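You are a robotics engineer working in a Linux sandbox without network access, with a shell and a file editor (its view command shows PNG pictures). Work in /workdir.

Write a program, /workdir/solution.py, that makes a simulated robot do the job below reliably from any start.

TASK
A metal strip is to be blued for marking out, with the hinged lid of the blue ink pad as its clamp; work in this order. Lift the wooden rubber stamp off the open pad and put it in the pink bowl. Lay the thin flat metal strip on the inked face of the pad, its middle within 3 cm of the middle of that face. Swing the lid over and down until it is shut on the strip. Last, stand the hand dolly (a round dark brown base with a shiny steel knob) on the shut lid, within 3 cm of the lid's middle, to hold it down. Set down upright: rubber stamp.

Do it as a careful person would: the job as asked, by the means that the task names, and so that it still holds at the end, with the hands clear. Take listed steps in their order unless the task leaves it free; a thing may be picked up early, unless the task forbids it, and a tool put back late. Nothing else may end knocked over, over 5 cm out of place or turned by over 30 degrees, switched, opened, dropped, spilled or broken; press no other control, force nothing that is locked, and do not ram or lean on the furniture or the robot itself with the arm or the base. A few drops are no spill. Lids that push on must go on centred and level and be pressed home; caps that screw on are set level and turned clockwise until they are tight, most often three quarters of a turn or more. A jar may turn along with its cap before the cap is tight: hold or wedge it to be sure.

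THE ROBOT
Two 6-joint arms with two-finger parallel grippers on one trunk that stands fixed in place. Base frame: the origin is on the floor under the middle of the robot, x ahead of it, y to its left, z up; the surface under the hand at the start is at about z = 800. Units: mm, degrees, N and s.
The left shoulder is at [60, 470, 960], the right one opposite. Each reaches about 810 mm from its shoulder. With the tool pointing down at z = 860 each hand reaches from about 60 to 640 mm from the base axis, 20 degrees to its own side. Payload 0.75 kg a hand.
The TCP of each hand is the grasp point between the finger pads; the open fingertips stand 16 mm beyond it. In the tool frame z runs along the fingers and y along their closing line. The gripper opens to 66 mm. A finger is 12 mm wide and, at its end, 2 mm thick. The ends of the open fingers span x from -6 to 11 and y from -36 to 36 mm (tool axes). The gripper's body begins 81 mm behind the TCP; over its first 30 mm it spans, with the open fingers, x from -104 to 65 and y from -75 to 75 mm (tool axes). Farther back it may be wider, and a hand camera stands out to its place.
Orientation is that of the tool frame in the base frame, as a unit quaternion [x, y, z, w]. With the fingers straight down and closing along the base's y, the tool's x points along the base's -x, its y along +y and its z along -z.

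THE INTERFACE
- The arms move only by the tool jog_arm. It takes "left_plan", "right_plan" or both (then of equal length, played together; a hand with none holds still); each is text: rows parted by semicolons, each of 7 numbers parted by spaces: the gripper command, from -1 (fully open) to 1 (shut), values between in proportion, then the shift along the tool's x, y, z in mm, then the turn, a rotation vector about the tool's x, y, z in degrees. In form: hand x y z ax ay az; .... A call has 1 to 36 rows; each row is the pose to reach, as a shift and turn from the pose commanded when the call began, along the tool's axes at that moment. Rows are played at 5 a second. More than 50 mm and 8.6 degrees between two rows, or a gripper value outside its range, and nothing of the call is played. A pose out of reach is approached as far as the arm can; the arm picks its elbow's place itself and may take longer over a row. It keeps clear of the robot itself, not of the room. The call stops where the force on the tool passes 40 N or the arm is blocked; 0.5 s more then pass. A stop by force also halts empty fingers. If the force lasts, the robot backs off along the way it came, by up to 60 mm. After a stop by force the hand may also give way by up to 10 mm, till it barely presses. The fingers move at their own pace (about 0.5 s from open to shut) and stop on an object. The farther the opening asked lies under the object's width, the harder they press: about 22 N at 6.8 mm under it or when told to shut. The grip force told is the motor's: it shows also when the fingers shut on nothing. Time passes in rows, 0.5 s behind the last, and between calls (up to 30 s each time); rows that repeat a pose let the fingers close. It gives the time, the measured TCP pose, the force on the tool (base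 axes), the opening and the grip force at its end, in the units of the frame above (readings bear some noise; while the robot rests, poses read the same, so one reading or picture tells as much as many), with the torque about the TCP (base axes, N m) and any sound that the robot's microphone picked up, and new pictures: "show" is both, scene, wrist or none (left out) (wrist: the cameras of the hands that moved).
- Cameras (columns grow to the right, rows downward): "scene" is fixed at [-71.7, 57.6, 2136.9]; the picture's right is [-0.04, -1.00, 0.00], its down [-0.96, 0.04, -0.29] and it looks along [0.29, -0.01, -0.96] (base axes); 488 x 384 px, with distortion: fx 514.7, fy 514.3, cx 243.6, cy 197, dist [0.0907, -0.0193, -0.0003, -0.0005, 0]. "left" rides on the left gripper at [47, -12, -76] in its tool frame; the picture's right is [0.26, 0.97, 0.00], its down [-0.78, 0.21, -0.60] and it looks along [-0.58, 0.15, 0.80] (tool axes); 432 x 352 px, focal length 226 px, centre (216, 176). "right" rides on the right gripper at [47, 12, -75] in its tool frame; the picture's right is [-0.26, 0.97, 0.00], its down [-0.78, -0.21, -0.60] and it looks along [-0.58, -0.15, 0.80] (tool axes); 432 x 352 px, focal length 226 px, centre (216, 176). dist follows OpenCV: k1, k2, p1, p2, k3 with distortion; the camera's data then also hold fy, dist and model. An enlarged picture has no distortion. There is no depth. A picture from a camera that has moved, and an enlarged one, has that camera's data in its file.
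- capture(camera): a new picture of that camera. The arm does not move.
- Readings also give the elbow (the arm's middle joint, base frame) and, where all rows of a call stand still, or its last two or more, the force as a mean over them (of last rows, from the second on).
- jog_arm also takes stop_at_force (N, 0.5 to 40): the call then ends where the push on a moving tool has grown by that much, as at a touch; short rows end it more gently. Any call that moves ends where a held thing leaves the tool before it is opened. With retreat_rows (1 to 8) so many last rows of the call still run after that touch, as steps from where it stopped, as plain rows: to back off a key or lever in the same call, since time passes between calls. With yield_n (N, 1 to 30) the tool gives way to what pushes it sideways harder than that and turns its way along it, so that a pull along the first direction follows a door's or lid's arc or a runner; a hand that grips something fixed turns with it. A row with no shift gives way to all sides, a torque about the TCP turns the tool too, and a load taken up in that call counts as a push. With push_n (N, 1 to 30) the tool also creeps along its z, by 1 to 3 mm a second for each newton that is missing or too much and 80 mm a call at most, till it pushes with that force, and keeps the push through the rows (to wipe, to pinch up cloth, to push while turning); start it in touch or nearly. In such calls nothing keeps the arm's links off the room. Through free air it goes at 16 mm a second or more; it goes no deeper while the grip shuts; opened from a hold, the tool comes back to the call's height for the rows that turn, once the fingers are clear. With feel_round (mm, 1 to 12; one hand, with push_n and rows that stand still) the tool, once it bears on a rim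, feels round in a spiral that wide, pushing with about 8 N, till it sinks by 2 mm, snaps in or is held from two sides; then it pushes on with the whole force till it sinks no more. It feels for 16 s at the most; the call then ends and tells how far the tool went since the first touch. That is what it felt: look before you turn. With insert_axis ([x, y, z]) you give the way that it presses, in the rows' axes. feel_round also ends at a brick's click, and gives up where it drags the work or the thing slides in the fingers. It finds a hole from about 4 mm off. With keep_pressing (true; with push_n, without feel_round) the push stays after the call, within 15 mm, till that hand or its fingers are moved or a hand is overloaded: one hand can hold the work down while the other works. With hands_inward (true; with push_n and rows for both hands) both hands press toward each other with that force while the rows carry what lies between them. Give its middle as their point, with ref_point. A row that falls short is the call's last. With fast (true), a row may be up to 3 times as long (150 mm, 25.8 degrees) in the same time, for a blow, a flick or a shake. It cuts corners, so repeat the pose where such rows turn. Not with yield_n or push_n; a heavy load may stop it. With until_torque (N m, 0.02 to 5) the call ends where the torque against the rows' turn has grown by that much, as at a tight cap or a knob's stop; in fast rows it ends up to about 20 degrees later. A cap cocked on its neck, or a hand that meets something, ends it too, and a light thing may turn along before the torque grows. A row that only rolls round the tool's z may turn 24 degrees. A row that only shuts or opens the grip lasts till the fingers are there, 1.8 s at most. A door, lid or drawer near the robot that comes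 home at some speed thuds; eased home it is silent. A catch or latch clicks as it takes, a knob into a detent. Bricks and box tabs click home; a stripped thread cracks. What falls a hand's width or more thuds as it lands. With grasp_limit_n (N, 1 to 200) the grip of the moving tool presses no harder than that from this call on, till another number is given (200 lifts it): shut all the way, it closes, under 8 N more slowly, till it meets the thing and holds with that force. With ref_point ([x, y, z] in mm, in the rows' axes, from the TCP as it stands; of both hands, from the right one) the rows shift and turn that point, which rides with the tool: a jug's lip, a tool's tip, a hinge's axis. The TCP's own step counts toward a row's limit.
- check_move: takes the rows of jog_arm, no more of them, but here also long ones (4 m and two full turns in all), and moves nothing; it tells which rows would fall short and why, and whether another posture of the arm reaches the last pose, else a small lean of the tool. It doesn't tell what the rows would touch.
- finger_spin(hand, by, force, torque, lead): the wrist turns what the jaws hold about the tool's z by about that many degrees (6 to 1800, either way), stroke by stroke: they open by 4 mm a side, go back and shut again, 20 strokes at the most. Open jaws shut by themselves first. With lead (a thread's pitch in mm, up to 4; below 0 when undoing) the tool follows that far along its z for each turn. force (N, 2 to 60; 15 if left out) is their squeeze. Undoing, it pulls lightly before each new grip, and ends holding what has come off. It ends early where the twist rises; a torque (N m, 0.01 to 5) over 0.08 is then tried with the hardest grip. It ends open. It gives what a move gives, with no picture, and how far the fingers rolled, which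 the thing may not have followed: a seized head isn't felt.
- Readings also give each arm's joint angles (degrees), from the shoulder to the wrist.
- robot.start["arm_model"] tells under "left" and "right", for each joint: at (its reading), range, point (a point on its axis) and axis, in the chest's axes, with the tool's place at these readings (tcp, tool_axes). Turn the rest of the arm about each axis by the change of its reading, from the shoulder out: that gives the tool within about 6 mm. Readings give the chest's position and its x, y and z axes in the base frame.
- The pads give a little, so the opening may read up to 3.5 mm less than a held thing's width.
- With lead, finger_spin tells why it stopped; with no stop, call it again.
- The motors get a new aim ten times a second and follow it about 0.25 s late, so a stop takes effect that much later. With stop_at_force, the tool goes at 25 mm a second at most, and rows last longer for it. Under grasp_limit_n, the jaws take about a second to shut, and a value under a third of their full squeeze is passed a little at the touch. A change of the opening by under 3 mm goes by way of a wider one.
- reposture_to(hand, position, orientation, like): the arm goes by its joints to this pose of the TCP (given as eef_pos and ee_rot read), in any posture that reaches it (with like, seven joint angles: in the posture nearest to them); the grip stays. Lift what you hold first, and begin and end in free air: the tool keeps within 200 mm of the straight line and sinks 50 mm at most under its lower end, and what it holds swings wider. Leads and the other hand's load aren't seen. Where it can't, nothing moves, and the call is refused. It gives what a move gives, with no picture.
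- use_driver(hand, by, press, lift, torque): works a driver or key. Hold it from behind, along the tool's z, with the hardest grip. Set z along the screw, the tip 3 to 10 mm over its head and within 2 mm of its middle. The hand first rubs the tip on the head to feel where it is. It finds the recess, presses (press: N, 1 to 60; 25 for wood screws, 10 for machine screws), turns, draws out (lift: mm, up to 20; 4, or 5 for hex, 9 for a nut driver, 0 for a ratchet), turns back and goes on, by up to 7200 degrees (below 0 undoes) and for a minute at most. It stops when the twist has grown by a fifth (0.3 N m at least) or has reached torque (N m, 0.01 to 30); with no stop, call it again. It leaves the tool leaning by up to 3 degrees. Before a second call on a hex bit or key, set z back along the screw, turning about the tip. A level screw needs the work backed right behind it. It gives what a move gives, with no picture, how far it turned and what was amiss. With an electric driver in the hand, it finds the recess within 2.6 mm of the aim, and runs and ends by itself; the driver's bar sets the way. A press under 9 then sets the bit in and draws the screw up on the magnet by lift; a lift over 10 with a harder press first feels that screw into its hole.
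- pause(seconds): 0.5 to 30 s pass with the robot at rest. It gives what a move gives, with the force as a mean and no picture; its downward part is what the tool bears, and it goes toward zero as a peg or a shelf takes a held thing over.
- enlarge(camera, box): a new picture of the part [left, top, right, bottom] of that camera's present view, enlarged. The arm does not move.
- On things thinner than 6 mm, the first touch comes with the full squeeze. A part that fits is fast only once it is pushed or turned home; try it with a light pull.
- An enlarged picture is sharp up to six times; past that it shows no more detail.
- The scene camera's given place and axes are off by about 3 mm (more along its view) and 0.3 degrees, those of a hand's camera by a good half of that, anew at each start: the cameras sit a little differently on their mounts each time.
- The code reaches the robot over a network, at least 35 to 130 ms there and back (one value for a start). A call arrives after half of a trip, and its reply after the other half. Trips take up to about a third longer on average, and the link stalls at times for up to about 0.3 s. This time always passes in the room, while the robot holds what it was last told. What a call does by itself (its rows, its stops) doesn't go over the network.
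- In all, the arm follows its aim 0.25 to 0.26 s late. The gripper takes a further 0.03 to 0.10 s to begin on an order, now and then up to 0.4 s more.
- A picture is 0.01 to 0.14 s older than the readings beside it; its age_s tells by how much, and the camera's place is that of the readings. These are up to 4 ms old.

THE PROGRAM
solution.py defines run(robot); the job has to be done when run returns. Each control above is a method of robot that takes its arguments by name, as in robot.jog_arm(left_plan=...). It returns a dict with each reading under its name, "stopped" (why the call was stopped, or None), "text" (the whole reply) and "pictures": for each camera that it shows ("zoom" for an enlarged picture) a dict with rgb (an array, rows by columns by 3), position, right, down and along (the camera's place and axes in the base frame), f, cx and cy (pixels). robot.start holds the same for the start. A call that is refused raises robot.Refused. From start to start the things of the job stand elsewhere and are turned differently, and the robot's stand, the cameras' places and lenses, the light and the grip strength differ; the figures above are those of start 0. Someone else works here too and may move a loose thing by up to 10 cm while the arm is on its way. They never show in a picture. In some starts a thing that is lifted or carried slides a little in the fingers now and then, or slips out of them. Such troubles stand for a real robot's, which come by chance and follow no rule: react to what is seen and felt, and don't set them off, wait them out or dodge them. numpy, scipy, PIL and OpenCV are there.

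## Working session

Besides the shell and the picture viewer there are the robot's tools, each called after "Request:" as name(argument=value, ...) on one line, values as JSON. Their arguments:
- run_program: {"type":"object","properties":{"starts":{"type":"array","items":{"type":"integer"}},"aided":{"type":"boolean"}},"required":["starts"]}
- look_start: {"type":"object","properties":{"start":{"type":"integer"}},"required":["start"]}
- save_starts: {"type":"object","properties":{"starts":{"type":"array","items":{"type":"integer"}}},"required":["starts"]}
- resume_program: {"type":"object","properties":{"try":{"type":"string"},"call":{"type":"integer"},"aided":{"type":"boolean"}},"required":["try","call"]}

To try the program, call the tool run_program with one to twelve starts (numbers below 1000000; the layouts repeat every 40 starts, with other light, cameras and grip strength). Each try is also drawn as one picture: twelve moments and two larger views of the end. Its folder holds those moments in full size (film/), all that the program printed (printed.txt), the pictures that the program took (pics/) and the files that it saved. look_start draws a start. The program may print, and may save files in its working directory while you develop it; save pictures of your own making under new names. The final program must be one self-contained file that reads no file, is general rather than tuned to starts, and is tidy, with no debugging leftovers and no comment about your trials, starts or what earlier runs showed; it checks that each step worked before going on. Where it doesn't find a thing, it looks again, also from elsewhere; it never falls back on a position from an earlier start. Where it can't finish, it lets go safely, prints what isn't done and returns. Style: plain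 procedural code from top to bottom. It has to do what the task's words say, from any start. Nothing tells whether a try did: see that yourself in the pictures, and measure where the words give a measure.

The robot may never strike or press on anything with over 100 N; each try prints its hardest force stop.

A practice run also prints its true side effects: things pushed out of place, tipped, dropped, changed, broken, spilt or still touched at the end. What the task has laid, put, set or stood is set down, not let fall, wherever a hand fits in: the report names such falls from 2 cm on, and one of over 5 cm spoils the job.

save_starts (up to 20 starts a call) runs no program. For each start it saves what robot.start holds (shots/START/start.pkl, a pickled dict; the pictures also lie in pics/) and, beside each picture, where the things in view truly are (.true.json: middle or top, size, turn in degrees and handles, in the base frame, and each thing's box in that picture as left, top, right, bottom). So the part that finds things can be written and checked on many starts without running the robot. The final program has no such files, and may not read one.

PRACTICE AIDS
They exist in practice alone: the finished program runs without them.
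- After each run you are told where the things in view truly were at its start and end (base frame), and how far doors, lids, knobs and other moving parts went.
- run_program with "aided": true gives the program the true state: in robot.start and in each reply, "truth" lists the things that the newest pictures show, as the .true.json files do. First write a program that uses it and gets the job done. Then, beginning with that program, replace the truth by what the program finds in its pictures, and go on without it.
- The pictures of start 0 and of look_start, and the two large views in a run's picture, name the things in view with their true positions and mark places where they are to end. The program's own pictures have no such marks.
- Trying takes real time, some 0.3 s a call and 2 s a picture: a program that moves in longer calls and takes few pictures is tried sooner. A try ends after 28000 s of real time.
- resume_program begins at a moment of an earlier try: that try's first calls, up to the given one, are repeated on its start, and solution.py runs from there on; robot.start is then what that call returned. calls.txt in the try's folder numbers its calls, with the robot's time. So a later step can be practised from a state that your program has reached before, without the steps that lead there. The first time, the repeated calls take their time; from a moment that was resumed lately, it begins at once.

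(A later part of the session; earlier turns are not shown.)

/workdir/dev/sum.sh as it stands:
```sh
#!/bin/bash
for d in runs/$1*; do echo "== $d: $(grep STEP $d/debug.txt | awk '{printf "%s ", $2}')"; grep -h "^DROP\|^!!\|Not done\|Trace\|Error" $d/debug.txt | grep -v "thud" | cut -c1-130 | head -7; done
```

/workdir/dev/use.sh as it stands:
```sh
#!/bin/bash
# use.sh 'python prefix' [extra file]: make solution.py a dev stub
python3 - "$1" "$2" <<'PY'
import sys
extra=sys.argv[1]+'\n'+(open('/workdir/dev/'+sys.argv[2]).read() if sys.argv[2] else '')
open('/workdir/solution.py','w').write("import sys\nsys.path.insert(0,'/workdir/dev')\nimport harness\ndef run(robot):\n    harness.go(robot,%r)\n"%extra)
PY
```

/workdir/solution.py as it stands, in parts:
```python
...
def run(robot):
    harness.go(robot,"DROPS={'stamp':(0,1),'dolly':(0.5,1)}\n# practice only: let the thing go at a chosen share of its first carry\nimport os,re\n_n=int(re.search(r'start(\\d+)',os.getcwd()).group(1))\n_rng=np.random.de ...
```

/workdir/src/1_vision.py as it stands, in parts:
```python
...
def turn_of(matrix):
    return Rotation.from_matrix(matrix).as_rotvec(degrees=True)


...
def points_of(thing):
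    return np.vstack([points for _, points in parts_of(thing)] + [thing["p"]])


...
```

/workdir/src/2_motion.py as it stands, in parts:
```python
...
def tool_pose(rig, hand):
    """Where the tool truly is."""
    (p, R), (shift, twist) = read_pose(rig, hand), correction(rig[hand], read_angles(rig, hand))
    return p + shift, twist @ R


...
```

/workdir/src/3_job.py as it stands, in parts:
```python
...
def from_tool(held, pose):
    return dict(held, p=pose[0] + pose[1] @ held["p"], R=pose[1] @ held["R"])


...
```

```bash
cd /workdir && dev/sum.sh 037; cut -c1-170 runs/037_start223/debug.txt | head -60
```

```text
== runs/037_start201: stamp stamp stamp strip lid lid dolly dolly dolly 
DROP stamp 0.99 [ 672. -187.  930.] [([665.0, -189.0, 842.0], -118.0, 0)]
!! 153 left hand out of reach, approached as far as the arm can: row 1 (row 1: the arm is stretched; short by 5.0 mm and 0.0 degre
DROP dolly 0.77 [479.  93. 924.] [([395.0, 46.0, 823.0], 136.0, 107)]
== runs/037_start223: stamp stamp stamp stamp stamp stamp stamp stamp stamp stamp stamp stamp 
DROP stamp 0.89 [ 661. -161.  932.] [([686.0, -167.0, 819.0], -122.0, 90)]
Not done: the stamp does not stand in the bowl
Not done: the strip does not lie on the pad
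Not done: the lid is not shut
Not done: the dolly does not stand on the lid
== runs/037_start230: stamp stamp strip lid lid dolly dolly dolly 
DROP stamp 0.01 [312. -33. 900.] [([329.0, -3.0, 851.0], -91.0, 0)]
DROP dolly 0.76 [326. -20. 890.] [([321.0, -136.0, 823.0], -4.0, 107)]
== runs/037_start231: stamp stamp strip lid lid dolly dolly 
DROP stamp 0.55 [464. -23. 943.] [([454.0, -19.0, 838.0], -98.0, 0)]
DROP dolly 0.94 [418.  99. 903.] [([389.0, 85.0, 850.0], 152.0, 0)]
== runs/037_start232: stamp stamp strip lid lid dolly dolly 
DROP stamp 0.58 [475. -97. 940.] [([461.0, -87.0, 838.0], -103.0, 0)]
DROP dolly 0.83 [399.  15. 901.] [([392.0, -9.0, 850.0], -176.0, 1)]
== runs/037_start233: stamp stamp strip lid lid dolly dolly 
DROP stamp 0.09 [271. -28. 891.] [([279.0, 0.0, 851.0], -92.0, 0)]
DROP dolly 0.79 [286.  10. 899.] [([276.0, -34.0, 850.0], 74.0, 1)]
  scene pad [487.3  48.  800. ] 0.0 120.06 0.99
  scene bowl [ 672.9 -170.2  800. ] 0.0 0.0 1.0
  scene stamp [477.   48.3 813. ] -179.4 0.0 1.0
  scene strip [557.9 228.7 800. ] 0.2 0.0 1.0
  scene dolly [ 361.3 -162.9  800. ] -0.0 0.0 0.94
STEP stamp 1 clock 5.7
pick stamp right 39.6 z [ 36.8  45.8 -80.9] 28.0 54.0 [ 672.9 -170.2  804. ]
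  locate right 246 [ 0.4 -2.3  5.8] [ 0.4 -2.3  5.8] [ 3.3  1.4 -0.6]
  locate right 216 [ 0.3 -0.1  0.2] [ 0.9 -3.   5.9] [ 3.3  1.4 -0.6]
  sight stamp [-0.7 -1.4  0.6] [0.  0.  0.5] 0.9
  locate right 87 [-0.1 -0.1  0.1] [ 1.6 -3.3  6.1] [ 3.3  1.4 -0.8]
  sight stamp [-0.   0.1 -0.9] [-0. -0. -0.] 0.83
  miss [ 1.2  1.1 -1.9]
  width 27.8 27.8
  locate right 121 [ 0.1 -0.   0.1] [ 1.5 -3.3  6.2] [ 3.3  1.4 -0.8]
  hold [ 1.2 -1.7  6.2] [-0.4  0.3  0.4] 0.81 27.8
DROP stamp 0.89 [ 661. -161.  932.] [([686.0, -167.0, 819.0], -122.0, 90)]
  locate right 102 [-0.8 -0.9 -1. ] [ 1.1 -3.9  4.8] [ 3.5  0.2 -0.3]
  LOST
  scene pad [488.   46.9 800. ] 0.4 120.49 1.0
  scene bowl [ 674.5 -167.8  800. ] 0.0 0.0 1.0
  scene stamp [ 657.  -149.   818.5] -31.9 0.0 0.92 [ 85.  -52.7   0. ]
  scene strip [557.9 228.6 800. ] 0.2 0.0 1.0
  scene dolly [ 361.3 -162.9  800. ] -0.0 0.0 0.94
STEP stamp 2 clock 40.5
  scene pad [488.   46.9 800. ] 0.3 120.52 1.0
  scene bowl [ 674.6 -167.8  800. ] 0.0 0.0 1.0
  scene stamp [ 657.  -149.   818.5] -30.4 0.0 0.92 [ 84.9 -52.9   0. ]
  scene strip [558.  228.5 800. ] 0.2 0.0 1.0
  scene dolly [ 361.3 -162.9  800. ] 0.0 0.0 0.94
STEP stamp 3 clock 40.5
  scene pad [488.   46.9 800. ] 0.4 120.44 1.0
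  scene bowl [ 674.6 -167.8  800. ] 0.0 0.0 1.0
  scene stamp [ 657.  -149.   818.5] -30.5 0.0 0.92 [ 84.9 -52.9   0. ]
  scene strip [557.9 228.6 800. ] 0.2 0.0 1.0
  scene dolly [ 361.3 -162.9  800. ] -0.0 0.0 0.94
STEP stamp 4 clock 40.5
  scene pad [488.   46.8 800. ] 0.3 120.49 1.0
  scene bowl [ 674.6 -167.8  800. ] 0.0 0.0 1.0
  scene stamp [ 657.  -149.   818.5] -32.7 0.0 0.92 [ 84.9 -52.8   0. ]
  scene strip [557.9 228.7 800. ] -179.8 0.0 1.0
  scene dolly [ 361.3 -162.9  800. ] -0.0 0.0 0.94
STEP stamp 5 clock 40.5
  scene pad [488.   46.9 800. ] 0.4 120.49 1.0
  scene bowl [ 674.6 -167.8  800. ] 0.0 0.0 1.0
  scene stamp [ 657.  -148.9  818.5] -29.7 0.0 0.92 [ 84.9 -52.9   0. ]
  scene strip [557.9 228.5 800. ] 0.3 0.0 1.0
  scene dolly [ 361.3 -162.9  800. ] -0.0 0.0 0.94
STEP stamp 6 clock 40.5
  scene pad [488.   46.9 800. ] 0.4 120.47 1.0
  scene bowl [ 674.6 -167.8  800. ] 0.0 0.0 1.0
  scene stamp [ 657.  -148.9  818.5] -32.2 0.0 0.92 [ 84.8 -52.9   0. ]
  scene strip [557.9 228.7 800. ] 0.3 0.0 1.0
  scene dolly [ 361.3 -162.9  800. ] -0.0 0.0 0.94
STEP stamp 7 clock 40.5
  scene pad [488.   46.9 800. ] 0.4 120.46 1.0
  scene bowl [ 674.6 -167.8  800. ] 0.0 0.0 1.0
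  scene stamp [ 657.  -149.   818.5] -29.8 0.0 0.92 [ 84.9 -52.9   0. ]
  scene strip [557.9 228.5 800. ] 0.3 0.0 1.0
  scene dolly [ 361.3 -162.9  800. ] 0.0 0.0 0.94
```

```bash
cd /workdir && cut -c1-170 runs/037_start201/debug.txt | sed -n 15,85p
```

```text
  miss [-1.4 -0.4  0.4]
  width 27.4 32.6
  locate right 76 [0.3 0.1 0.4] [-8.2 12.8 12.3] [ 5.4 -0.7 -2.3]
  hold [ 2.8 -0.4  3.6] [-0.2 -0.1 -0.5] 0.78 27.4
DROP stamp 0.99 [ 672. -187.  930.] [([665.0, -189.0, 842.0], -118.0, 0)]
  locate right 38 [-4.8 -1.2 -0.7] [-3.2  8.1 11.3] [ 4.6 -3.2 -2.3]
  LOST
  scene pad [498.1 119.7 800. ] 0.0 120.53 1.0
  scene bowl [ 673.7 -185.5  800. ] -0.0 0.0 1.0
  scene stamp [ 663.3 -183.2  804. ] 152.1 0.0 0.96
  scene strip [496.6 331.5 800. ] 0.3 0.0 1.0
  scene dolly [321.7  11.3 800. ] -0.0 0.0 0.96
STEP stamp 2 clock 41.8
pick stamp right 36.0 z [ 53.1  25.2 -80.9] 28.0 54.0 [ 673.7 -185.5  804. ]
  locate right 95 [-2.1  0.3  0.4] [-3.2 10.9  7.4] [ 4.  -3.5 -2.5]
  locate right 80 [-0.1  0.3  0.4] [-3.8 10.6  9.3] [ 4.2 -3.3 -2.5]
  sight stamp [-0.2  0.7 -0.7] [-0.   0.  -0.7] 0.81
  locate right None [0. 0. 0.] [-3.8 10.9  9.4] [ 4.3 -3.3 -2.4]
  sight stamp [10.3 -0.1 -0.8] [-0.  -0.   2.1] 0.53
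  scene pad [498.  119.7 800. ] -0.0 120.67 1.0
  scene bowl [ 673.8 -185.4  800. ] -0.0 0.0 1.0
  scene stamp [ 663.2 -183.2  804. ] -28.1 0.0 0.97
  scene strip [496.6 331.5 800. ] 0.2 0.0 1.0
  scene dolly [321.7  11.3 800. ] -0.0 0.0 0.96
STEP stamp 3 clock 60.6
pick stamp right 42.7 z [ 58.5   5.6 -80.9] 28.0 54.0 [ 673.8 -185.4  804. ]
  locate right 99 [-0.8  0.5 -0.5] [-5.6 13.6  5.7] [ 4.5 -3.3 -1.2]
  locate right 83 [0.7 0.4 0.2] [-6.2 14.6  6.6] [ 4.8 -3.  -0.8]
  sight stamp [-0.2  0.4 -0.5] [0. 0. 0.] 0.81
  locate right None [0. 0. 0.] [-5.7 14.3  6.9] [ 4.8 -3.1 -0.9]
  sight stamp [ 0.7 -0.  -0.4] [-0.   0.   0.1] 0.55
  miss [0.1 0.4 0.9]
  width 26.3 33.3
  locate right None [0. 0. 0.] [-5.8 14.3  6.9] [ 4.8 -3.1 -0.9]
  hold [ 1.8 -0.9  4.2] [-1.8  1.2 -1.4] 0.46 26.3
  locate right 69 [-0.7 -1.   0.5] [-4.2 10.9  9.5] [ 4.2 -3.4 -2.3]
  hold [ 2.8 -0.7  2.3] [-2.3  1.  -1.8] 0.67 26.3
  sight bowl [-1.1 -1.9 -1. ] [ 0. -0.  0.] 0.8
  touch True [ 2.9 -1.8  0.4] tilt 0.6
  scene pad [498.1 119.7 800. ] -0.0 120.63 1.0
  scene bowl [ 673.3 -187.   800. ] -0.0 0.0 1.0
  scene stamp [ 676.  -189.5  804. ] -4.4 0.0 0.95
  scene strip [496.7 331.5 800. ] 0.2 0.0 1.0
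  scene dolly [321.6  11.3 800. ] -0.0 0.0 0.95
STEP strip 1 clock 91.0
pick strip left 4.2 z [   0.   -0. -100.] 16.0 42.0 [498.1 119.7 813. ]
  locate left 403 [-4.   5.9  1. ] [-4.   5.9  1. ] [-4.1  0.9 -0.4]
  locate left 294 [ 0. -0. -0.] [-4.3  6.7  0.2] [-3.9  1.2  0.1]
  sight strip [-0.3  0.2  0.6] [-0.  -0.  -0.2] 1.0
  locate left 83 [ 0.   0.3 -0.4] [-4.   8.1 -0.1] [-3.6  1.2  0.7]
  sight strip [ 0.1  0.6 -0.1] [ 0.  -0.  -0.1] 1.0
  miss [0.5 0.2 0.8]
  width 14.8 32.5
  locate left 75 [ 0.2  0.  -0.3] [-3.9  7.9 -0.5] [-3.8  1.2  0.6]
  hold [ 2.7  0.  14.8] [0.3 0.4 0.1] 0.91 14.8
  locate left 74 [ 1.3  0.8 -0.2] [-3.   8.8 -0.8] [-3.2  2.6 -0.9]
  hold [ 2.4  0.2 15.5] [-0.7 -0.1 -0.3] 0.91 14.8
  sight pad [ 0.1  0.6 -1.1] [0.  0.  0.2] 0.93 120.63 123.4
  touch True [ 2.6 -0.4  1.6] tilt 0.6
  scene pad [497.9 119.7 800. ] 0.3 120.99 1.0
  scene bowl [ 673.3 -187.   800. ] -0.0 0.0 1.0
  scene stamp [ 676.  -189.5  804. ] -4.6 0.0 0.95
  scene strip [501.2 119.1 813. ] 32.2 0.0 1.0
  scene dolly [321.6  11.3 800. ] -0.0 0.0 0.96
STEP lid 1 clock 129.8
lid hook_path left 3.66 z [ 12.7 -24.5 -96.1] x [  2.7  97.  -24.3] 82.6 ([500.0, 113.0, 806.0], -90.0, 0, 121.3)
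  locate left 292 [-0.4 -0.7  0.8] [-2.2  8.3  1.9] [-3.3  1.5 -1.3]
  locate left 298 [ 0.  -0.4  0. ] [-2.   8.1  2.1] [-3.2  1.5 -1.5]
  sight pad [-0.2  1.1 -0.4] [0.  0.  0.8] 0.87 120.99 121.1
  locate left 152 [ 0.5 -0.2 -0. ] [-1.   8.7  2. ] [-3.2  1.5 -0.8]
  sight pad [ 0.1 -0.1 -0.8] [ 0.   0.  -0.3] 0.91 121.1 121.62
```

```bash
cd /workdir && python dev/build.py && cp solution.py dev/final_v2.py && python -c "import solution" && grep -n "open(\|pickle\|print(" solution.py
```

```text
undefined set()
1438 lines
1431:            print("A call was refused:", refusal)
1437:        print("Not done:", STEPS[step])
```

Request:
run_program(starts=[240,241,242,243,244,245,246,247,248,249,250,251])

```text
start 240: the program ran to its end; ended at 170 s after 120 calls; force stops 0; side effects: none; picture: runs/038_start240/film.png
truly, at the start (base frame, mm): rubber stamp middle [390.0, 107.0, 851.0], turned -90.0 degrees; pink bowl top [531.0, -192.0, 804.0], turned 115.0 degrees; aluminium offcut middle [311.0, 246.0, 801.0], turned -90.0 degrees; ink pad middle [400.0, 107.0, 806.0], turned -90.0 degrees; ink pad lid middle [461.0, 107.0, 841.0], turned to 120.6 degrees (shut 0.0, open 170.0); hand dolly middle [286.0, 45.0, 831.0], turned 48.0 degrees; pink bowl middle [531.0, -192.0, 828.0], turned 115.0 degrees; wood chip middle [550.0, 277.0, 802.0], turned -90.0 degrees
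truly, at the end (base frame, mm): rubber stamp middle [533.0, -194.0, 842.0], turned -118.0 degrees; pink bowl top [533.0, -192.0, 804.0], turned 115.0 degrees; ink pad middle [399.0, 104.0, 806.0], turned -90.0 degrees; ink pad lid middle [398.0, 104.0, 817.0], turned to 0.6 degrees (shut 0.0, open 170.0); hand dolly middle [398.0, 103.0, 850.0], turned 64.0 degrees; wood chip middle [550.0, 277.0, 802.0], turned -90.0 degrees; large loaf tin set middle [645.0, -550.0, 855.0], turned -90.0 degrees
truly, parts that move: ink pad lid turns from 0 (shut) to 170 (open) degrees: 120.6 at the start, 0.3 to 122.1 on the way, 0.6 at the end

start 241: the program ran to its end; ended at 193 s after 154 calls; force stops 0; side effects: none; picture: runs/038_start241/film.png
truly, at the start (base frame, mm): rubber stamp middle [490.0, 113.0, 851.0], turned -90.0 degrees; pink bowl top [675.0, -192.0, 804.0], turned -113.0 degrees; aluminium offcut middle [499.0, 324.0, 801.0], turned -90.0 degrees; ink pad middle [500.0, 113.0, 806.0], turned -90.0 degrees; ink pad lid middle [561.0, 113.0, 841.0], turned to 120.6 degrees (shut 0.0, open 170.0); hand dolly middle [324.0, 5.0, 831.0], turned -7.0 degrees; wood chip middle [650.0, 283.0, 802.0], turned -90.0 degrees; pink bowl middle [675.0, -192.0, 828.0], turned -113.0 degrees
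truly, at the end (base frame, mm): rubber stamp middle [670.0, -192.0, 842.0], turned -111.0 degrees; pink bowl top [675.0, -192.0, 804.0], turned -113.0 degrees; ink pad middle [499.0, 115.0, 806.0], turned -90.0 degrees; ink pad lid middle [499.0, 115.0, 817.0], turned to 0.6 degrees (shut 0.0, open 170.0); hand dolly middle [501.0, 114.0, 850.0], turned 37.0 degrees
truly, parts that move: ink pad lid turns from 0 (shut) to 170 (open) degrees: 120.6 at the start, 0.5 to 122.9 on the way, 0.6 at the end

start 242: the program ran to its end; ended at 230 s after 162 calls; force stops 0; side effects: none; picture: runs/038_start242/film.png
truly, at the start (base frame, mm): rubber stamp middle [561.0, -50.0, 851.0], turned -90.0 degrees; pink bowl top [699.0, -232.0, 804.0], turned 154.0 degrees; aluminium offcut middle [582.0, 106.0, 801.0], turned -90.0 degrees; ink pad middle [571.0, -50.0, 806.0], turned -90.0 degrees; ink pad lid middle [632.0, -50.0, 841.0], turned to 120.6 degrees (shut 0.0, open 170.0); hand dolly middle [353.0, -182.0, 831.0], turned -114.0 degrees; pink bowl middle [699.0, -232.0, 828.0], turned 154.0 degrees; wood chip middle [721.0, 120.0, 802.0], turned -90.0 degrees
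truly, at the end (base frame, mm): rubber stamp middle [701.0, -231.0, 842.0], turned -110.0 degrees; aluminium offcut middle [574.0, -54.0, 814.0], turned -137.0 degrees; ink pad middle [571.0, -53.0, 806.0], turned -90.0 degrees; ink pad lid middle [570.0, -53.0, 817.0], turned to 0.7 degrees (shut 0.0, open 170.0); hand dolly middle [568.0, -53.0, 850.0], turned -119.0 degrees
truly, parts that move: ink pad lid turns from 0 (shut) to 170 (open) degrees: 120.6 at the start, 0.3 to 121.7 on the way, 0.7 at the end

start 243: the program ran to its end; ended at 174 s after 132 calls; force stops 0; side effects: none; picture: runs/038_start243/film.png
truly, at the start (base frame, mm): rubber stamp middle [341.0, 100.0, 851.0], turned -90.0 degrees; pink bowl top [514.0, -37.0, 804.0], turned 56.0 degrees; aluminium offcut middle [471.0, 213.0, 801.0], turned -90.0 degrees; ink pad middle [351.0, 100.0, 806.0], turned -90.0 degrees; ink pad lid middle [412.0, 100.0, 841.0], turned to 120.6 degrees (shut 0.0, open 170.0); hand dolly middle [303.0, -28.0, 831.0], turned -83.0 degrees; pink bowl middle [514.0, -37.0, 828.0], turned 56.0 degrees; wood chip middle [501.0, 270.0, 802.0], turned -90.0 degrees
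truly, at the end (base frame, mm): rubber stamp middle [509.0, -33.0, 842.0], turned -109.0 degrees; pink bowl top [514.0, -37.0, 804.0], turned 56.0 degrees; ink pad middle [351.0, 99.0, 806.0], turned -90.0 degrees; ink pad lid middle [351.0, 99.0, 817.0], turned to 0.6 degrees (shut 0.0, open 170.0); hand dolly middle [351.0, 96.0, 850.0], turned -73.0 degrees; wood chip middle [501.0, 270.0, 802.0], turned -90.0 degrees
truly, parts that move: ink pad lid turns from 0 (shut) to 170 (open) degrees: 120.6 at the start, 0.5 to 120.9 on the way, 0.6 at the end

start 244: the program ran to its end; ended at 282 s after 210 calls; force stops 0; side effects: ink pad was pushed out of place; picture: runs/038_start244/film.png
truly, at the start (base frame, mm): rubber stamp middle [512.0, 50.0, 851.0], turned -90.0 degrees; pink bowl top [707.0, -167.0, 804.0], turned 111.0 degrees; aluminium offcut middle [444.0, 232.0, 801.0], turned -90.0 degrees; ink pad middle [522.0, 50.0, 806.0], turned -90.0 degrees; ink pad lid middle [583.0, 50.0, 841.0], turned to 120.6 degrees (shut 0.0, open 170.0); hand dolly middle [392.0, -214.0, 831.0], turned -29.0 degrees; wood chip middle [672.0, 220.0, 802.0], turned -90.0 degrees; pink bowl middle [707.0, -167.0, 828.0], turned 111.0 degrees
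truly, at the end (base frame, mm): rubber stamp middle [709.0, -167.0, 842.0], turned -117.0 degrees; ink pad middle [530.0, 114.0, 806.0], turned -100.0 degrees; ink pad lid middle [529.0, 114.0, 817.0], turned to 0.6 degrees (shut 0.0, open 170.0); hand dolly middle [526.0, 113.0, 850.0], turned 32.0 degrees
truly, parts that move: ink pad lid turns from 0 (shut) to 170 (open) degrees: 120.6 at the start, 0.3 to 121.6 on the way, 0.6 at the end

start 245: the program ran to its end; ended at 222 s after 159 calls; force stops 0; side effects: none; picture: runs/038_start245/film.png
truly, at the start (base frame, mm): rubber stamp middle [490.0, 161.0, 851.0], turned -90.0 degrees; pink bowl top [614.0, -70.0, 804.0], turned 0.0 degrees; aluminium offcut middle [580.0, 303.0, 801.0], turned -90.0 degrees; ink pad middle [500.0, 161.0, 806.0], turned -90.0 degrees; ink pad lid middle [561.0, 161.0, 841.0], turned to 120.6 degrees (shut 0.0, open 170.0); hand dolly middle [380.0, -41.0, 831.0], turned 87.0 degrees; pink bowl middle [614.0, -70.0, 828.0], turned 0.0 degrees; wood chip middle [650.0, 331.0, 802.0], turned -90.0 degrees
truly, at the end (base frame, mm): rubber stamp middle [609.0, -67.0, 842.0], turned -126.0 degrees; ink pad middle [502.0, 161.0, 806.0], turned -90.0 degrees; ink pad lid middle [501.0, 161.0, 817.0], turned to 0.6 degrees (shut 0.0, open 170.0); hand dolly middle [505.0, 161.0, 850.0], turned 111.0 degrees
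truly, parts that move: ink pad lid turns from 0 (shut) to 170 (open) degrees: 120.6 at the start, 0.3 to 122.1 on the way, 0.6 at the end

start 246: the program ran to its end; ended at 298 s after 213 calls; force stops 0; side effects: none; picture: runs/038_start246/film.png
truly, at the start (base frame, mm): rubber stamp middle [624.0, 150.0, 851.0], turned -90.0 degrees; pink bowl top [595.0, -77.0, 804.0], turned -78.0 degrees; aluminium offcut middle [623.0, 285.0, 801.0], turned -90.0 degrees; ink pad middle [634.0, 150.0, 806.0], turned -90.0 degrees; ink pad lid middle [695.0, 150.0, 841.0], turned to 120.6 degrees (shut 0.0, open 170.0); hand dolly middle [478.0, 138.0, 831.0], turned 27.0 degrees; pink bowl middle [595.0, -77.0, 828.0], turned -78.0 degrees
truly, at the end (base frame, mm): rubber stamp middle [592.0, -78.0, 842.0], turned -133.0 degrees; ink pad middle [635.0, 147.0, 806.0], turned -89.0 degrees; ink pad lid middle [634.0, 147.0, 817.0], turned to 0.7 degrees (shut 0.0, open 170.0); hand dolly middle [631.0, 148.0, 850.0], turned 105.0 degrees
truly, parts that move: ink pad lid turns from 0 (shut) to 170 (open) degrees: 120.6 at the start, 0.3 to 121.9 on the way, 0.7 at the end

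start 247: the program ran to its end; ended at 205 s after 152 calls; force stops 1, the hardest at 40 N; side effects: none; picture: runs/038_start247/film.png
truly, at the start (base frame, mm): rubber stamp middle [440.0, 62.0, 851.0], turned -90.0 degrees; pink bowl top [656.0, -114.0, 804.0], turned 23.0 degrees; aluminium offcut middle [409.0, 240.0, 801.0], turned -90.0 degrees; ink pad middle [450.0, 62.0, 806.0], turned -90.0 degrees; ink pad lid middle [511.0, 62.0, 841.0], turned to 120.6 degrees (shut 0.0, open 170.0); hand dolly middle [313.0, 55.0, 831.0], turned -180.0 degrees; pink bowl middle [656.0, -114.0, 828.0], turned 23.0 degrees; wood chip middle [600.0, 232.0, 802.0], turned -90.0 degrees
truly, at the end (base frame, mm): rubber stamp middle [657.0, -114.0, 842.0], turned -114.0 degrees; pink bowl top [657.0, -113.0, 804.0], turned 23.0 degrees; ink pad middle [444.0, 61.0, 806.0], turned -90.0 degrees; ink pad lid middle [444.0, 61.0, 817.0], turned to 0.7 degrees (shut 0.0, open 170.0); hand dolly middle [446.0, 59.0, 850.0], turned -143.0 degrees
truly, parts that move: ink pad lid turns from 0 (shut) to 170 (open) degrees: 120.6 at the start, 0.4 to 122.8 on the way, 0.7 at the end

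start 248: the program ran to its end; ended at 165 s after 124 calls; force stops 0; side effects: none; picture: runs/038_start248/film.png
truly, at the start (base frame, mm): rubber stamp middle [355.0, 50.0, 851.0], turned -90.0 degrees; pink bowl top [567.0, -172.0, 804.0], turned 17.0 degrees; aluminium offcut middle [275.0, 100.0, 801.0], turned -90.0 degrees; ink pad middle [365.0, 50.0, 806.0], turned -90.0 degrees; ink pad lid middle [426.0, 50.0, 841.0], turned to 120.6 degrees (shut 0.0, open 170.0); hand dolly middle [271.0, 35.0, 831.0], turned 21.0 degrees; wood chip middle [515.0, 220.0, 802.0], turned -90.0 degrees; pink bowl middle [567.0, -172.0, 828.0], turned 17.0 degrees
truly, at the end (base frame, mm): rubber stamp middle [566.0, -170.0, 842.0], turned -118.0 degrees; pink bowl top [568.0, -172.0, 804.0], turned 18.0 degrees; ink pad middle [367.0, 50.0, 806.0], turned -90.0 degrees; ink pad lid middle [366.0, 50.0, 817.0], turned to 0.7 degrees (shut 0.0, open 170.0); hand dolly middle [369.0, 49.0, 850.0], turned 31.0 degrees; wood chip middle [515.0, 220.0, 802.0], turned -90.0 degrees
truly, parts that move: ink pad lid turns from 0 (shut) to 170 (open) degrees: 120.6 at the start, 0.4 to 121.8 on the way, 0.7 at the end

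start 249: the program ran to its end; ended at 174 s after 135 calls; force stops 0; side effects: none; picture: runs/038_start249/film.png
truly, at the start (base frame, mm): rubber stamp middle [490.0, 11.0, 851.0], turned -90.0 degrees; pink bowl top [638.0, -132.0, 804.0], turned -87.0 degrees; aluminium offcut middle [569.0, 126.0, 801.0], turned -90.0 degrees; ink pad middle [500.0, 11.0, 806.0], turned -90.0 degrees; ink pad lid middle [561.0, 11.0, 841.0], turned to 120.6 degrees (shut 0.0, open 170.0); hand dolly middle [352.0, -96.0, 831.0], turned -5.0 degrees; pink bowl middle [638.0, -132.0, 828.0], turned -87.0 degrees; wood chip middle [650.0, 181.0, 802.0], turned -90.0 degrees
truly, at the end (base frame, mm): rubber stamp middle [641.0, -132.0, 842.0], turned -109.0 degrees; ink pad middle [497.0, 13.0, 806.0], turned -91.0 degrees; ink pad lid middle [496.0, 14.0, 816.0], turned to 0.6 degrees (shut 0.0, open 170.0); hand dolly middle [494.0, 13.0, 850.0], turned 32.0 degrees
truly, parts that move: ink pad lid turns from 0 (shut) to 170 (open) degrees: 120.6 at the start, 0.2 to 121.3 on the way, 0.6 at the end

start 250: the program ran to its end; ended at 168 s after 128 calls; force stops 0; side effects: none; picture: runs/038_start250/film.png
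truly, at the start (base frame, mm): rubber stamp middle [440.0, -16.0, 851.0], turned -90.0 degrees; pink bowl top [653.0, -169.0, 804.0], turned 144.0 degrees; aluminium offcut middle [451.0, 223.0, 801.0], turned -90.0 degrees; ink pad middle [450.0, -16.0, 806.0], turned -90.0 degrees; ink pad lid middle [511.0, -16.0, 841.0], turned to 120.6 degrees (shut 0.0, open 170.0); hand dolly middle [292.0, -101.0, 831.0], turned -143.0 degrees; wood chip middle [600.0, 154.0, 802.0], turned -90.0 degrees
truly, at the end (base frame, mm): rubber stamp middle [653.0, -168.0, 842.0], turned -112.0 degrees; aluminium offcut middle [444.0, -18.0, 814.0], turned -72.0 degrees; ink pad middle [448.0, -14.0, 806.0], turned -90.0 degrees; ink pad lid middle [447.0, -14.0, 817.0], turned to 0.6 degrees (shut 0.0, open 170.0); hand dolly middle [448.0, -12.0, 850.0], turned 169.0 degrees
truly, parts that move: ink pad lid turns from 0 (shut) to 170 (open) degrees: 120.6 at the start, 0.3 to 121 on the way, 0.6 at the end

start 251: the program ran to its end; ended at 234 s after 178 calls; force stops 0; side effects: none; picture: runs/038_start251/film.png
truly, at the start (base frame, mm): rubber stamp middle [501.0, 50.0, 851.0], turned -90.0 degrees; pink bowl top [658.0, -169.0, 804.0], turned -116.0 degrees; aluminium offcut middle [594.0, 184.0, 801.0], turned -90.0 degrees; ink pad middle [511.0, 50.0, 806.0], turned -90.0 degrees; ink pad lid middle [572.0, 50.0, 841.0], turned to 120.6 degrees (shut 0.0, open 170.0); hand dolly middle [377.0, -184.0, 831.0], turned 25.0 degrees; wood chip middle [661.0, 220.0, 802.0], turned -90.0 degrees
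truly, at the end (base frame, mm): rubber stamp middle [660.0, -167.0, 842.0], turned -113.0 degrees; pink bowl top [659.0, -169.0, 804.0], turned -116.0 degrees; ink pad middle [526.0, 86.0, 806.0], turned -100.0 degrees; ink pad lid middle [526.0, 86.0, 817.0], turned to 0.6 degrees (shut 0.0, open 170.0); hand dolly middle [525.0, 85.0, 850.0], turned 19.0 degrees
truly, parts that move: ink pad lid turns from 0 (shut) to 170 (open) degrees: 120.6 at the start, 0.2 to 120.8 on the way, 0.6 at the end
```

View /workdir/runs/038_start244/film.png

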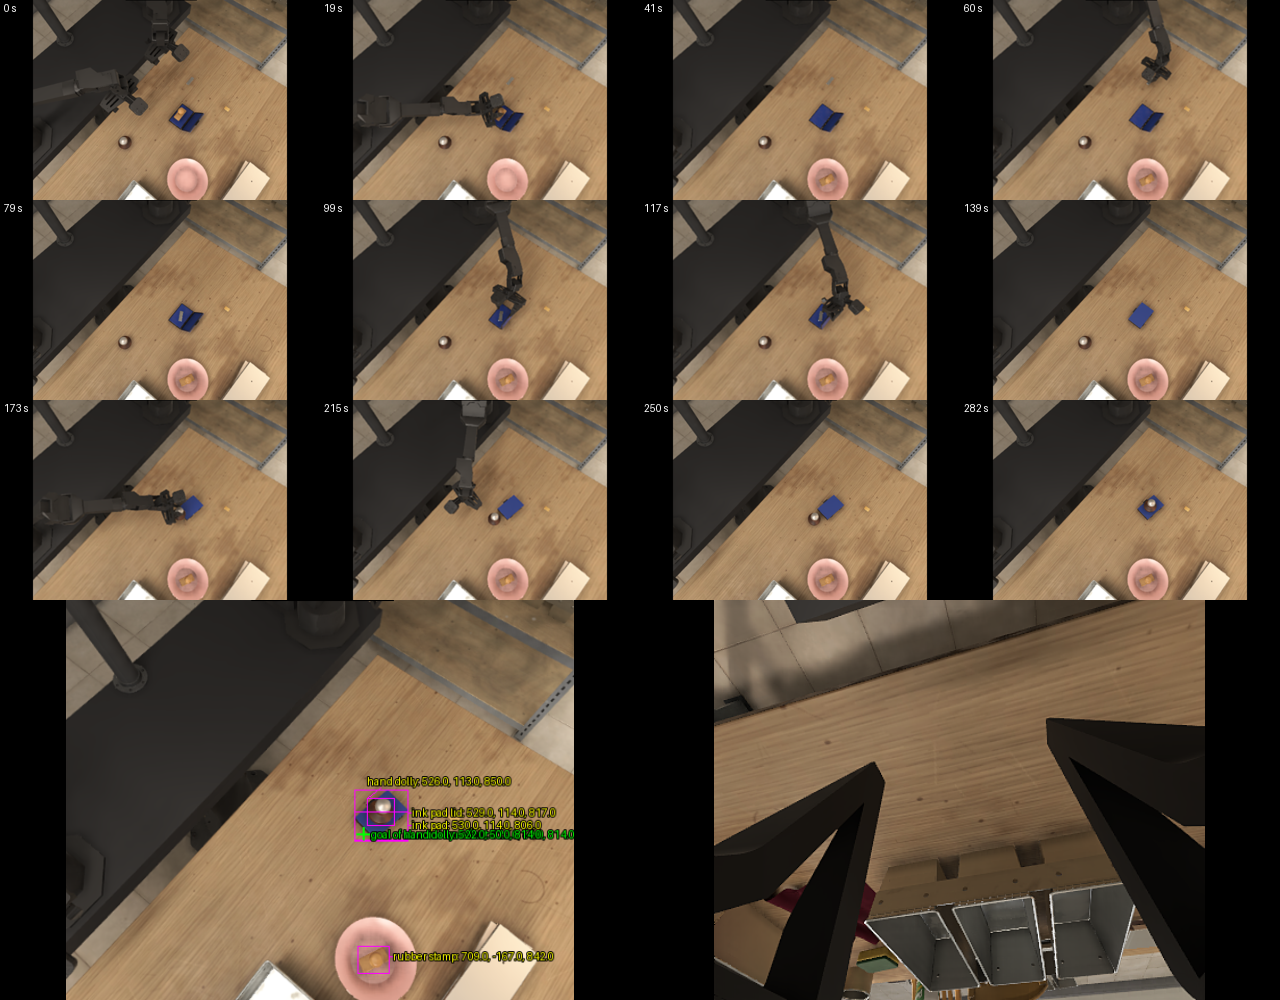

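```bash
cd /workdir && cat runs/038_start244/printed.txt; ls runs/038_start244 runs/038_start244/pics | head -100 | tr '\n' ' '; head -5 runs/038_start244/calls.txt | cut -c1-250; cat dev/rp.py dev/replay.py | head -80
```

```text
runs/038_start244: calls.txt film film.png pics printed.txt solution.py  runs/038_start244/pics: 000_left.json 000_left.png 000_right.json 000_right.png 000_scene.json 000_scene.png 004_scene.json 004_scene.png 005_zoom.json 005_zoom.png 006_zoom.json 006_zoom.png 007_zoom.json 007_zoom.png 008_zoom.json 008_zoom.png 011_right.json 011_right.png 013_right.json 013_right.png 015_right.json 015_right.png 019_right.json 019_right.png 022_right.json 022_right.png 035_scene.json 035_scene.png 036_zoom.json 036_zoom.png 037_zoom.json 037_zoom.png 038_zoom.json 038_zoom.png 039_zoom.json 039_zoom.png 040_zoom.json 040_zoom.png 041_zoom.json 041_zoom.png 042_zoom.json 042_zoom.png 043_zoom.json 043_zoom.png 044_zoom.json 044_zoom.png 045_zoom.json 045_zoom.png 046_zoom.json 046_zoom.png 049_left.json 049_left.png 051_left.json 051_left.png 053_left.json 053_left.png 065_left.json 065_left.png 068_left.json 068_left.png 080_scene.json 080_scene.png 081_zoom.json 081_zoom.png 082_zoom.json 082_zoom.png 083_zoom.json 083_zoom.png 084_zoom.json 084_zoom.png 087_left.json 087_left.png 089_left.json 089_left.png 091_left.json 091_left.png 102_scene.json 102_scene.png 103_zoom.json 103_zoom.png 104_zoom.json 104_zoom.png 105_zoom.json 105_zoom.png 106_zoom.json 106_zoom.png 109_left.json 109_left.png 111_left.json 111_left.png 116_left.json 1 2.8 s jog_arm
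2 5.7 s jog_arm
3 5.8 s capture
4 6.6 s enlarge
5 6.8 s enlarge
"""offline helpers: load a run, rebuild views"""
import pickle,glob,sys,types,json
for f in sorted(glob.glob('/workdir/src/*.py')): exec(open(f).read())
np.set_printoptions(suppress=True,linewidth=200,precision=1)
def load(run):
    return pickle.load(open(f'/workdir/runs/{run}/log.pkl','rb'))
def pics(log):
    return [(i,c,o['pictures'][c]) for i,(n,k,o) in enumerate(log) if n in('capture','enlarge') for c in o['pictures']]
def build_map(log,upto=10**9):
    m=np.zeros(MAP_GRID.shape[:2],np.float32); tint=None
    for i,c,p in pics(log):
        if i>upto: break
        if c=='scene' and tint is None: tint=make_view(p)['tint']
        if c=='zoom':
            g,v=grain_seen(make_view(p,tint)); m[v]=g[v]
    return m
def draw(view,things=(),lines=(),scale=2,crop=None,gamma=0.7):
    im=cv2.resize((255*(view['rgb'][:,:,::-1]/255.)**gamma).astype(np.uint8),None,fx=scale,fy=scale,interpolation=cv2.INTER_CUBIC)
    P=lambda pts:((project(view,np.array(pts,float))+0.5)*scale-0.5).round().astype(np.int32)
    for t in things:
        for _,pts in parts_of(t): cv2.polylines(im,[cv2.convexHull(P(pts))],True,(0,255,0),1)
    for pts,col in lines:
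        q=P(pts)
        if len(q)==8:
            for a in range(8):
                for b in (1,2,4):
                    if not a&b: cv2.line(im,tuple(map(int,q[a])),tuple(map(int,q[a|b])),col,1)
        else:
            for a in q: cv2.circle(im,tuple(map(int,a)),2,col,-1)
    if crop is not None:
        c=P([crop[0]])[0]; w,h=crop[1:]; im=cv2.getRectSubPix(im,(w,h),(float(c[0]),float(c[1])))
    return im
def recs(run,what):
    """recorded views or sightings with their views rebuilt by the present code"""
    log=load(run); out=[]
    for r in pickle.load(open(f'/workdir/runs/{run}/rec.pkl','rb')):
        if r['what']==what:
            r['pic']=list(log[r['i']][2]['pictures'].items())[0]; r['run']=run
            r['first']=[q for q in pics(log) if q[1]==r['pic'][0]][0][2]; out.append(r)
    return out
def rebuild(r):
    v=make_view(r['pic'][1],make_view(r['first'])['tint']); v.update({k:r['view'][k] for k in ('p','R','fingers','located')}); return v
COL={'wood':(120,170,210),'blue':(255,60,0),'brown':(20,40,140),'orange':(0,140,255),'pink':(220,150,255),'steel':(255,255,255),'black':(0,0,0)}
def classes(v): return sum(v['is'][k][...,None]*np.array(c,float) for k,c in COL.items()).astype(np.uint8)
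def montage(ims,cols,size=None):
    ims=[cv2.resize(i,size,interpolation=cv2.INTER_AREA) if size else i for i in ims]
    while len(ims)%cols: ims.append(ims[0]*0)
    cv2.imwrite('/workdir/dev/a.png',np.vstack([np.hstack(ims[i:i+cols]) for i in range(0,len(ims),cols)]))
def tru(o,name):
    T=o.get('truth')
    if not T: return None
    T=T['things'] if isinstance(T,dict) and 'things' in T else T
    if isinstance(T,dict): T=[t for v in T.values() for t in (v['things'] if isinstance(v,dict) else v)]
    return ([tuple(t.get(a) for a in ('centre','yaw','tilt','now')) for t in T if t['name']==name or name in('stamp','offcut','dolly') and name in t['name']] or [None])[0]
import sys,pickle,contextlib,io; sys.path.insert(0,'dev'); import harness
class Fake:
    Refused=KeyError
    def __init__(s,log): s.log=log; s.i=0; s.start=log[0][2]
    def __getattr__(s,n):
        def g(**k):
            s.i+=1; assert s.log[s.i][0]==n,(s.i,n); return s.log[s.i][2]
        return g
for run in sys.argv[1:]:
    r=Fake(pickle.load(open(f'runs/{run}/log.pkl','rb'))); ns={'TRUTH':lambda:''}; rec=[]
    exec(open(f'runs/{run}/all.py').read(),ns); harness.record(ns,lambda:r.i,rec)
    with contextlib.redirect_stdout(io.StringIO()): ns['run'](r)
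    pickle.dump(rec,open(f'runs/{run}/rec.pkl','wb')); print(run,r.i,len(r.log)-1,len(rec))
```

```bash
cd /workdir && sed -n '120,175p' runs/038_start244/calls.txt | tr '\n' ';'; echo; ls runs/038_start244/pics/*.png | xargs -n1 basename | awk -F_ '$1>=125' | tr '\n' ' '; echo; sed -n '105,178p' runs/038_start251/calls.txt | tr '\n' ';'; echo;  ls runs/038_start251/pics/*.png | xargs -n1 basename | awk -F_ '$1>=105' | tr '\n' ' '; cat runs/038_start244/pics/011_right.json
```

```text
120 144.7 s jog_arm;121 144.8 s capture;122 147.5 s jog_arm;123 148.3 s jog_arm;124 148.3 s capture;125 150.4 s jog_arm;126 151.8 s jog_arm;127 151.8 s capture;128 157.3 s jog_arm;129 157.4 s capture;130 162.3 s jog_arm;131 162.3 s capture;132 162.7 s enlarge;133 162.8 s enlarge;134 163.2 s enlarge;135 163.3 s capture;136 167.0 s jog_arm;137 173.0 s jog_arm;138 173.1 s capture;139 174.3 s jog_arm;140 175.1 s jog_arm;141 175.8 s jog_arm;142 176.6 s jog_arm;143 177.4 s jog_arm;144 178.1 s jog_arm;145 178.9 s jog_arm;146 180.6 s jog_arm;147 182.2 s jog_arm;148 186.3 s jog_arm;149 186.4 s capture;150 186.7 s enlarge;151 186.9 s enlarge;152 187.2 s enlarge;153 200.3 s jog_arm;154 200.3 s capture;155 201.8 s jog_arm;156 201.8 s capture;157 204.7 s jog_arm;158 205.6 s jog_arm;159 205.7 s capture;160 207.8 s jog_arm;161 210.4 s jog_arm;162 215.2 s jog_arm;163 218.7 s jog_arm;164 218.8 s capture;165 222.7 s jog_arm;166 222.7 s capture;167 226.6 s jog_arm;168 226.7 s capture;169 230.6 s jog_arm;170 230.6 s capture;171 234.5 s jog_arm;172 234.6 s capture;173 238.5 s jog_arm;174 238.6 s capture;175 240.3 s jog_arm;
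130_left.png 133_scene.png 134_zoom.png 135_zoom.png 136_zoom.png 137_zoom.png 139_right.png 141_right.png 145_right.png 148_right.png 151_right.png 153_scene.png 154_zoom.png 155_zoom.png 156_zoom.png 157_right.png 161_right.png 173_scene.png 174_zoom.png 175_zoom.png 176_zoom.png 179_left.png 181_left.png 184_left.png 190_left.png 192_left.png 195_left.png 197_left.png 199_left.png 201_left.png 204_left.png 208_scene.png 209_zoom.png 210_zoom.png 211_zoom.png 213_left.png 215_left.png 218_left.png 222_left.png 224_left.png 237_scene.png 238_zoom.png 239_zoom.png 240_zoom.png 
105 135.2 s jog_arm;106 137.6 s jog_arm;107 138.3 s jog_arm;108 138.4 s capture;109 139.8 s jog_arm;110 145.8 s jog_arm;111 146.6 s jog_arm;112 147.4 s jog_arm;113 148.2 s jog_arm;114 149.8 s jog_arm;115 151.2 s jog_arm;116 151.2 s capture;117 155.7 s jog_arm;118 155.7 s capture;119 156.1 s enlarge;120 156.2 s enlarge;121 156.7 s enlarge;122 160.9 s jog_arm;123 160.9 s capture;124 162.7 s jog_arm;125 162.8 s capture;126 165.8 s jog_arm;127 166.7 s jog_arm;128 167.5 s jog_arm;129 167.5 s capture;130 169.7 s jog_arm;131 171.1 s jog_arm;132 171.2 s capture;133 176.5 s jog_arm;134 176.6 s capture;135 181.4 s jog_arm;136 181.5 s capture;137 181.8 s enlarge;138 182.0 s enlarge;139 182.3 s capture;140 185.8 s jog_arm;141 191.5 s jog_arm;142 191.6 s capture;143 192.9 s jog_arm;144 193.6 s jog_arm;145 194.5 s jog_arm;146 195.2 s jog_arm;147 196.0 s jog_arm;148 197.9 s jog_arm;149 199.5 s jog_arm;150 203.5 s jog_arm;151 203.6 s capture;152 203.9 s enlarge;153 204.1 s enlarge;154 208.6 s jog_arm;155 208.6 s capture;156 209.9 s jog_arm;157 209.9 s capture;158 212.5 s jog_arm;159 212.6 s capture;160 214.8 s jog_arm;161 216.8 s jog_arm;162 216.9 s capture;163 218.6 s jog_arm;164 218.6 s capture;165 220.5 s jog_arm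;166 221.2 s jog_arm;167 222.0 s jog_arm;168 222.7 s jog_arm;169 223.5 s jog_arm;170 224.3 s jog_arm;171 225.0 s jog_arm;172 225.8 s jog_arm;173 228.0 s jog_arm;174 229.5 s jog_arm;175 233.1 s jog_arm;176 233.2 s capture;177 233.5 s enlarge;178 233.7 s enlarge;
106_left.png 109_left.png 116_scene.png 117_zoom.png 118_zoom.png 119_zoom.png 121_left.png 124_left.png 128_left.png 137_left.png 140_scene.png 141_zoom.png 142_zoom.png 143_zoom.png 145_right.png 147_right.png 152_right.png 155_right.png 158_right.png 160_scene.png 161_zoom.png 162_zoom.png 163_right.png 167_right.png 177_scene.png 178_zoom.png 179_zoom.png 181_left.png 183_left.png 185_left.png 189_left.png 191_left.png 204_scene.png 205_zoom.png 206_zoom.png {"position": [415.0, -38.7, 984.3], "right": [-0.5904, 0.7983, 0.1186], "down": [0.3781, 0.1438, 0.9145], "along": [0.713, 0.5848, -0.3867], "f": 226.3, "cx": 216.0, "cy": 176.0, "age_s": 0.04}
```

```bash
cd /workdir && python - <<'E'
import cv2,numpy as np
def m(run,names):
    ims=[]
    for n in names:
        im=cv2.imread(f'runs/{run}/pics/{n}.png'); im=cv2.resize(im,(432,352)); im=(255*(im/255.)**0.8).astype(np.uint8)
        cv2.putText(im,run[-3:]+' '+n,(5,20),0,0.6,(0,255,0),2); ims.append(im)
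    return ims
a=m('038_start244',['133_scene','148_right','151_right','153_scene'])
b=m('038_start251',['140_scene','155_right','158_right','160_scene'])
c=m('038_start244',['157_right','161_right'])+m('038_start251',['163_right','167_right'])
cv2.imwrite('dev/a.png',np.vstack([np.hstack(a),np.hstack(b),np.hstack(c)]))
E
```

```text
(no output)
```

View /workdir/dev/a.png

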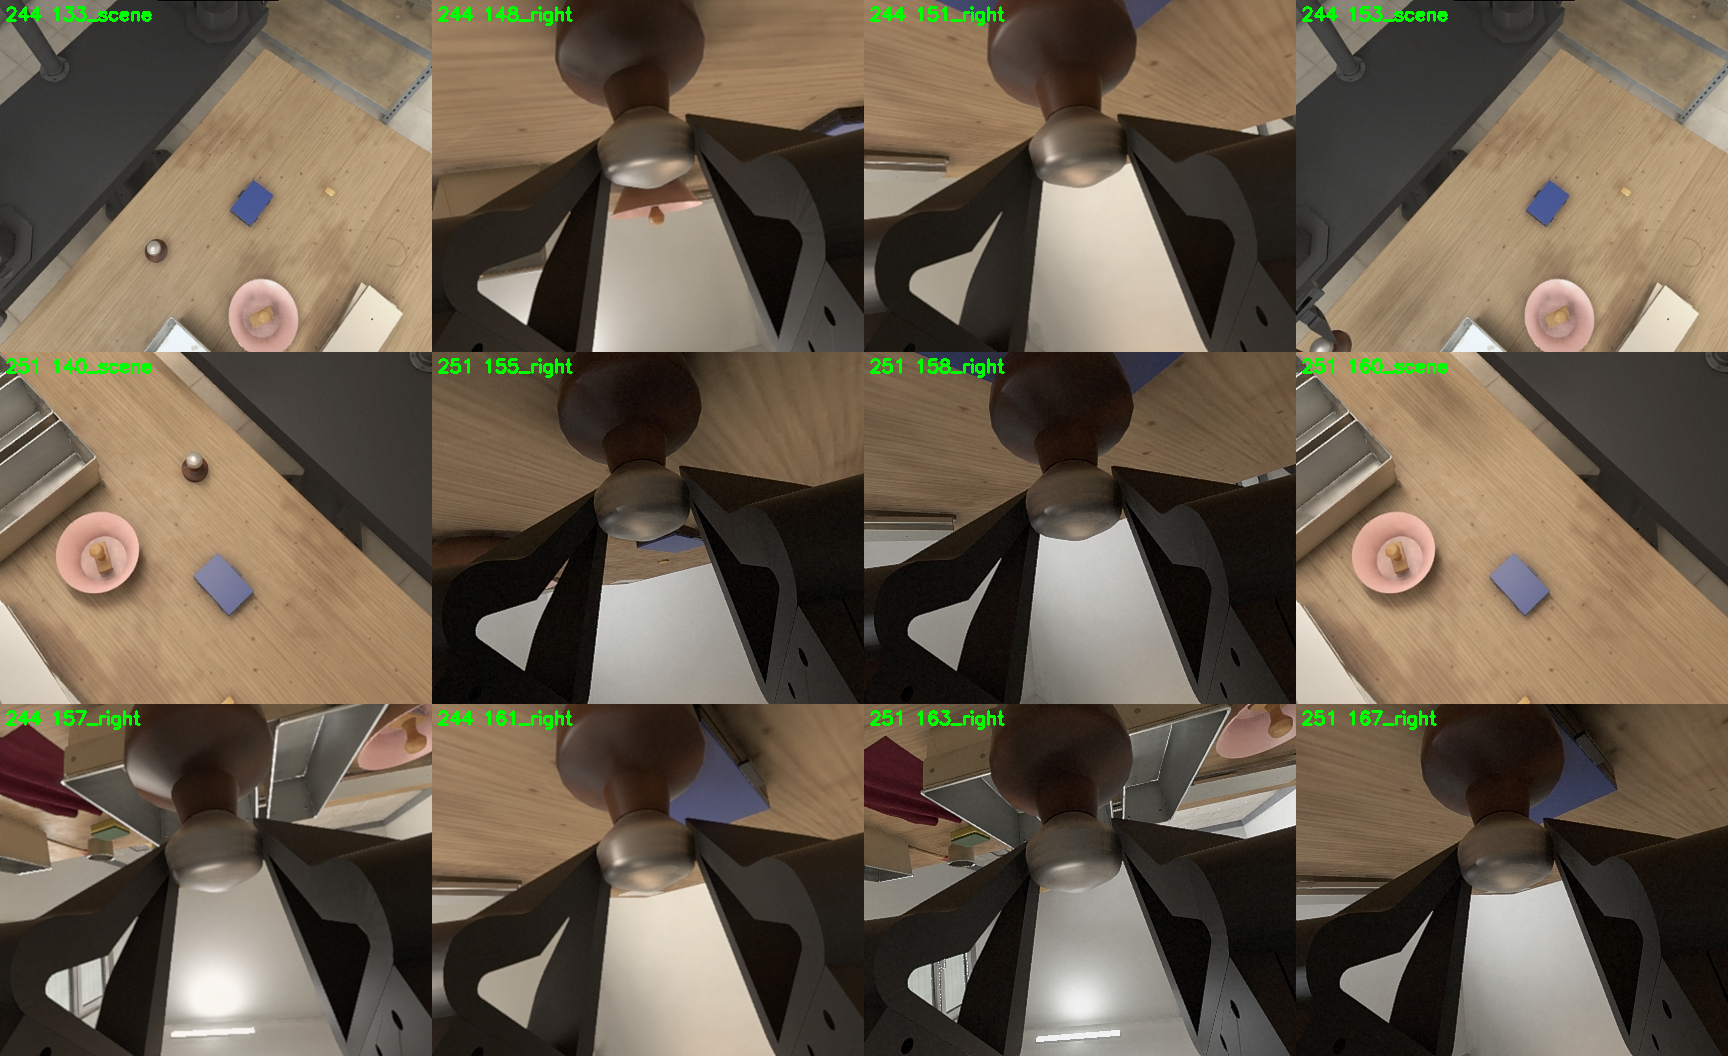

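```bash
cd /workdir && cat > dev/x_move.py <<'E'
_move,_jog2=move,jog
def move(rig,hand,poses,step=25.0):
    p0=tool_pose(rig,hand)[0]
    r=_move(rig,hand,poses,step)
    if rig[hand]['held']:
        h=rig[hand]['held']
        print('   move',h['kind'],len(poses),'from',np.round(p0),'to',np.round(poses[-1][0]),'miss',np.round(tool_pose(rig,hand)[0]-poses[-1][0],1),np.round(turn_of(tool_pose(rig,hand)[1]@poses[-1][1].T),1),'bottom',[int(points_of(from_tool(h,q))[:,2].min()-800) for q in poses] if len(poses)>3 else '')
    return r
E
dev/use.sh "" x_move.py
```

```text
(no output)
```

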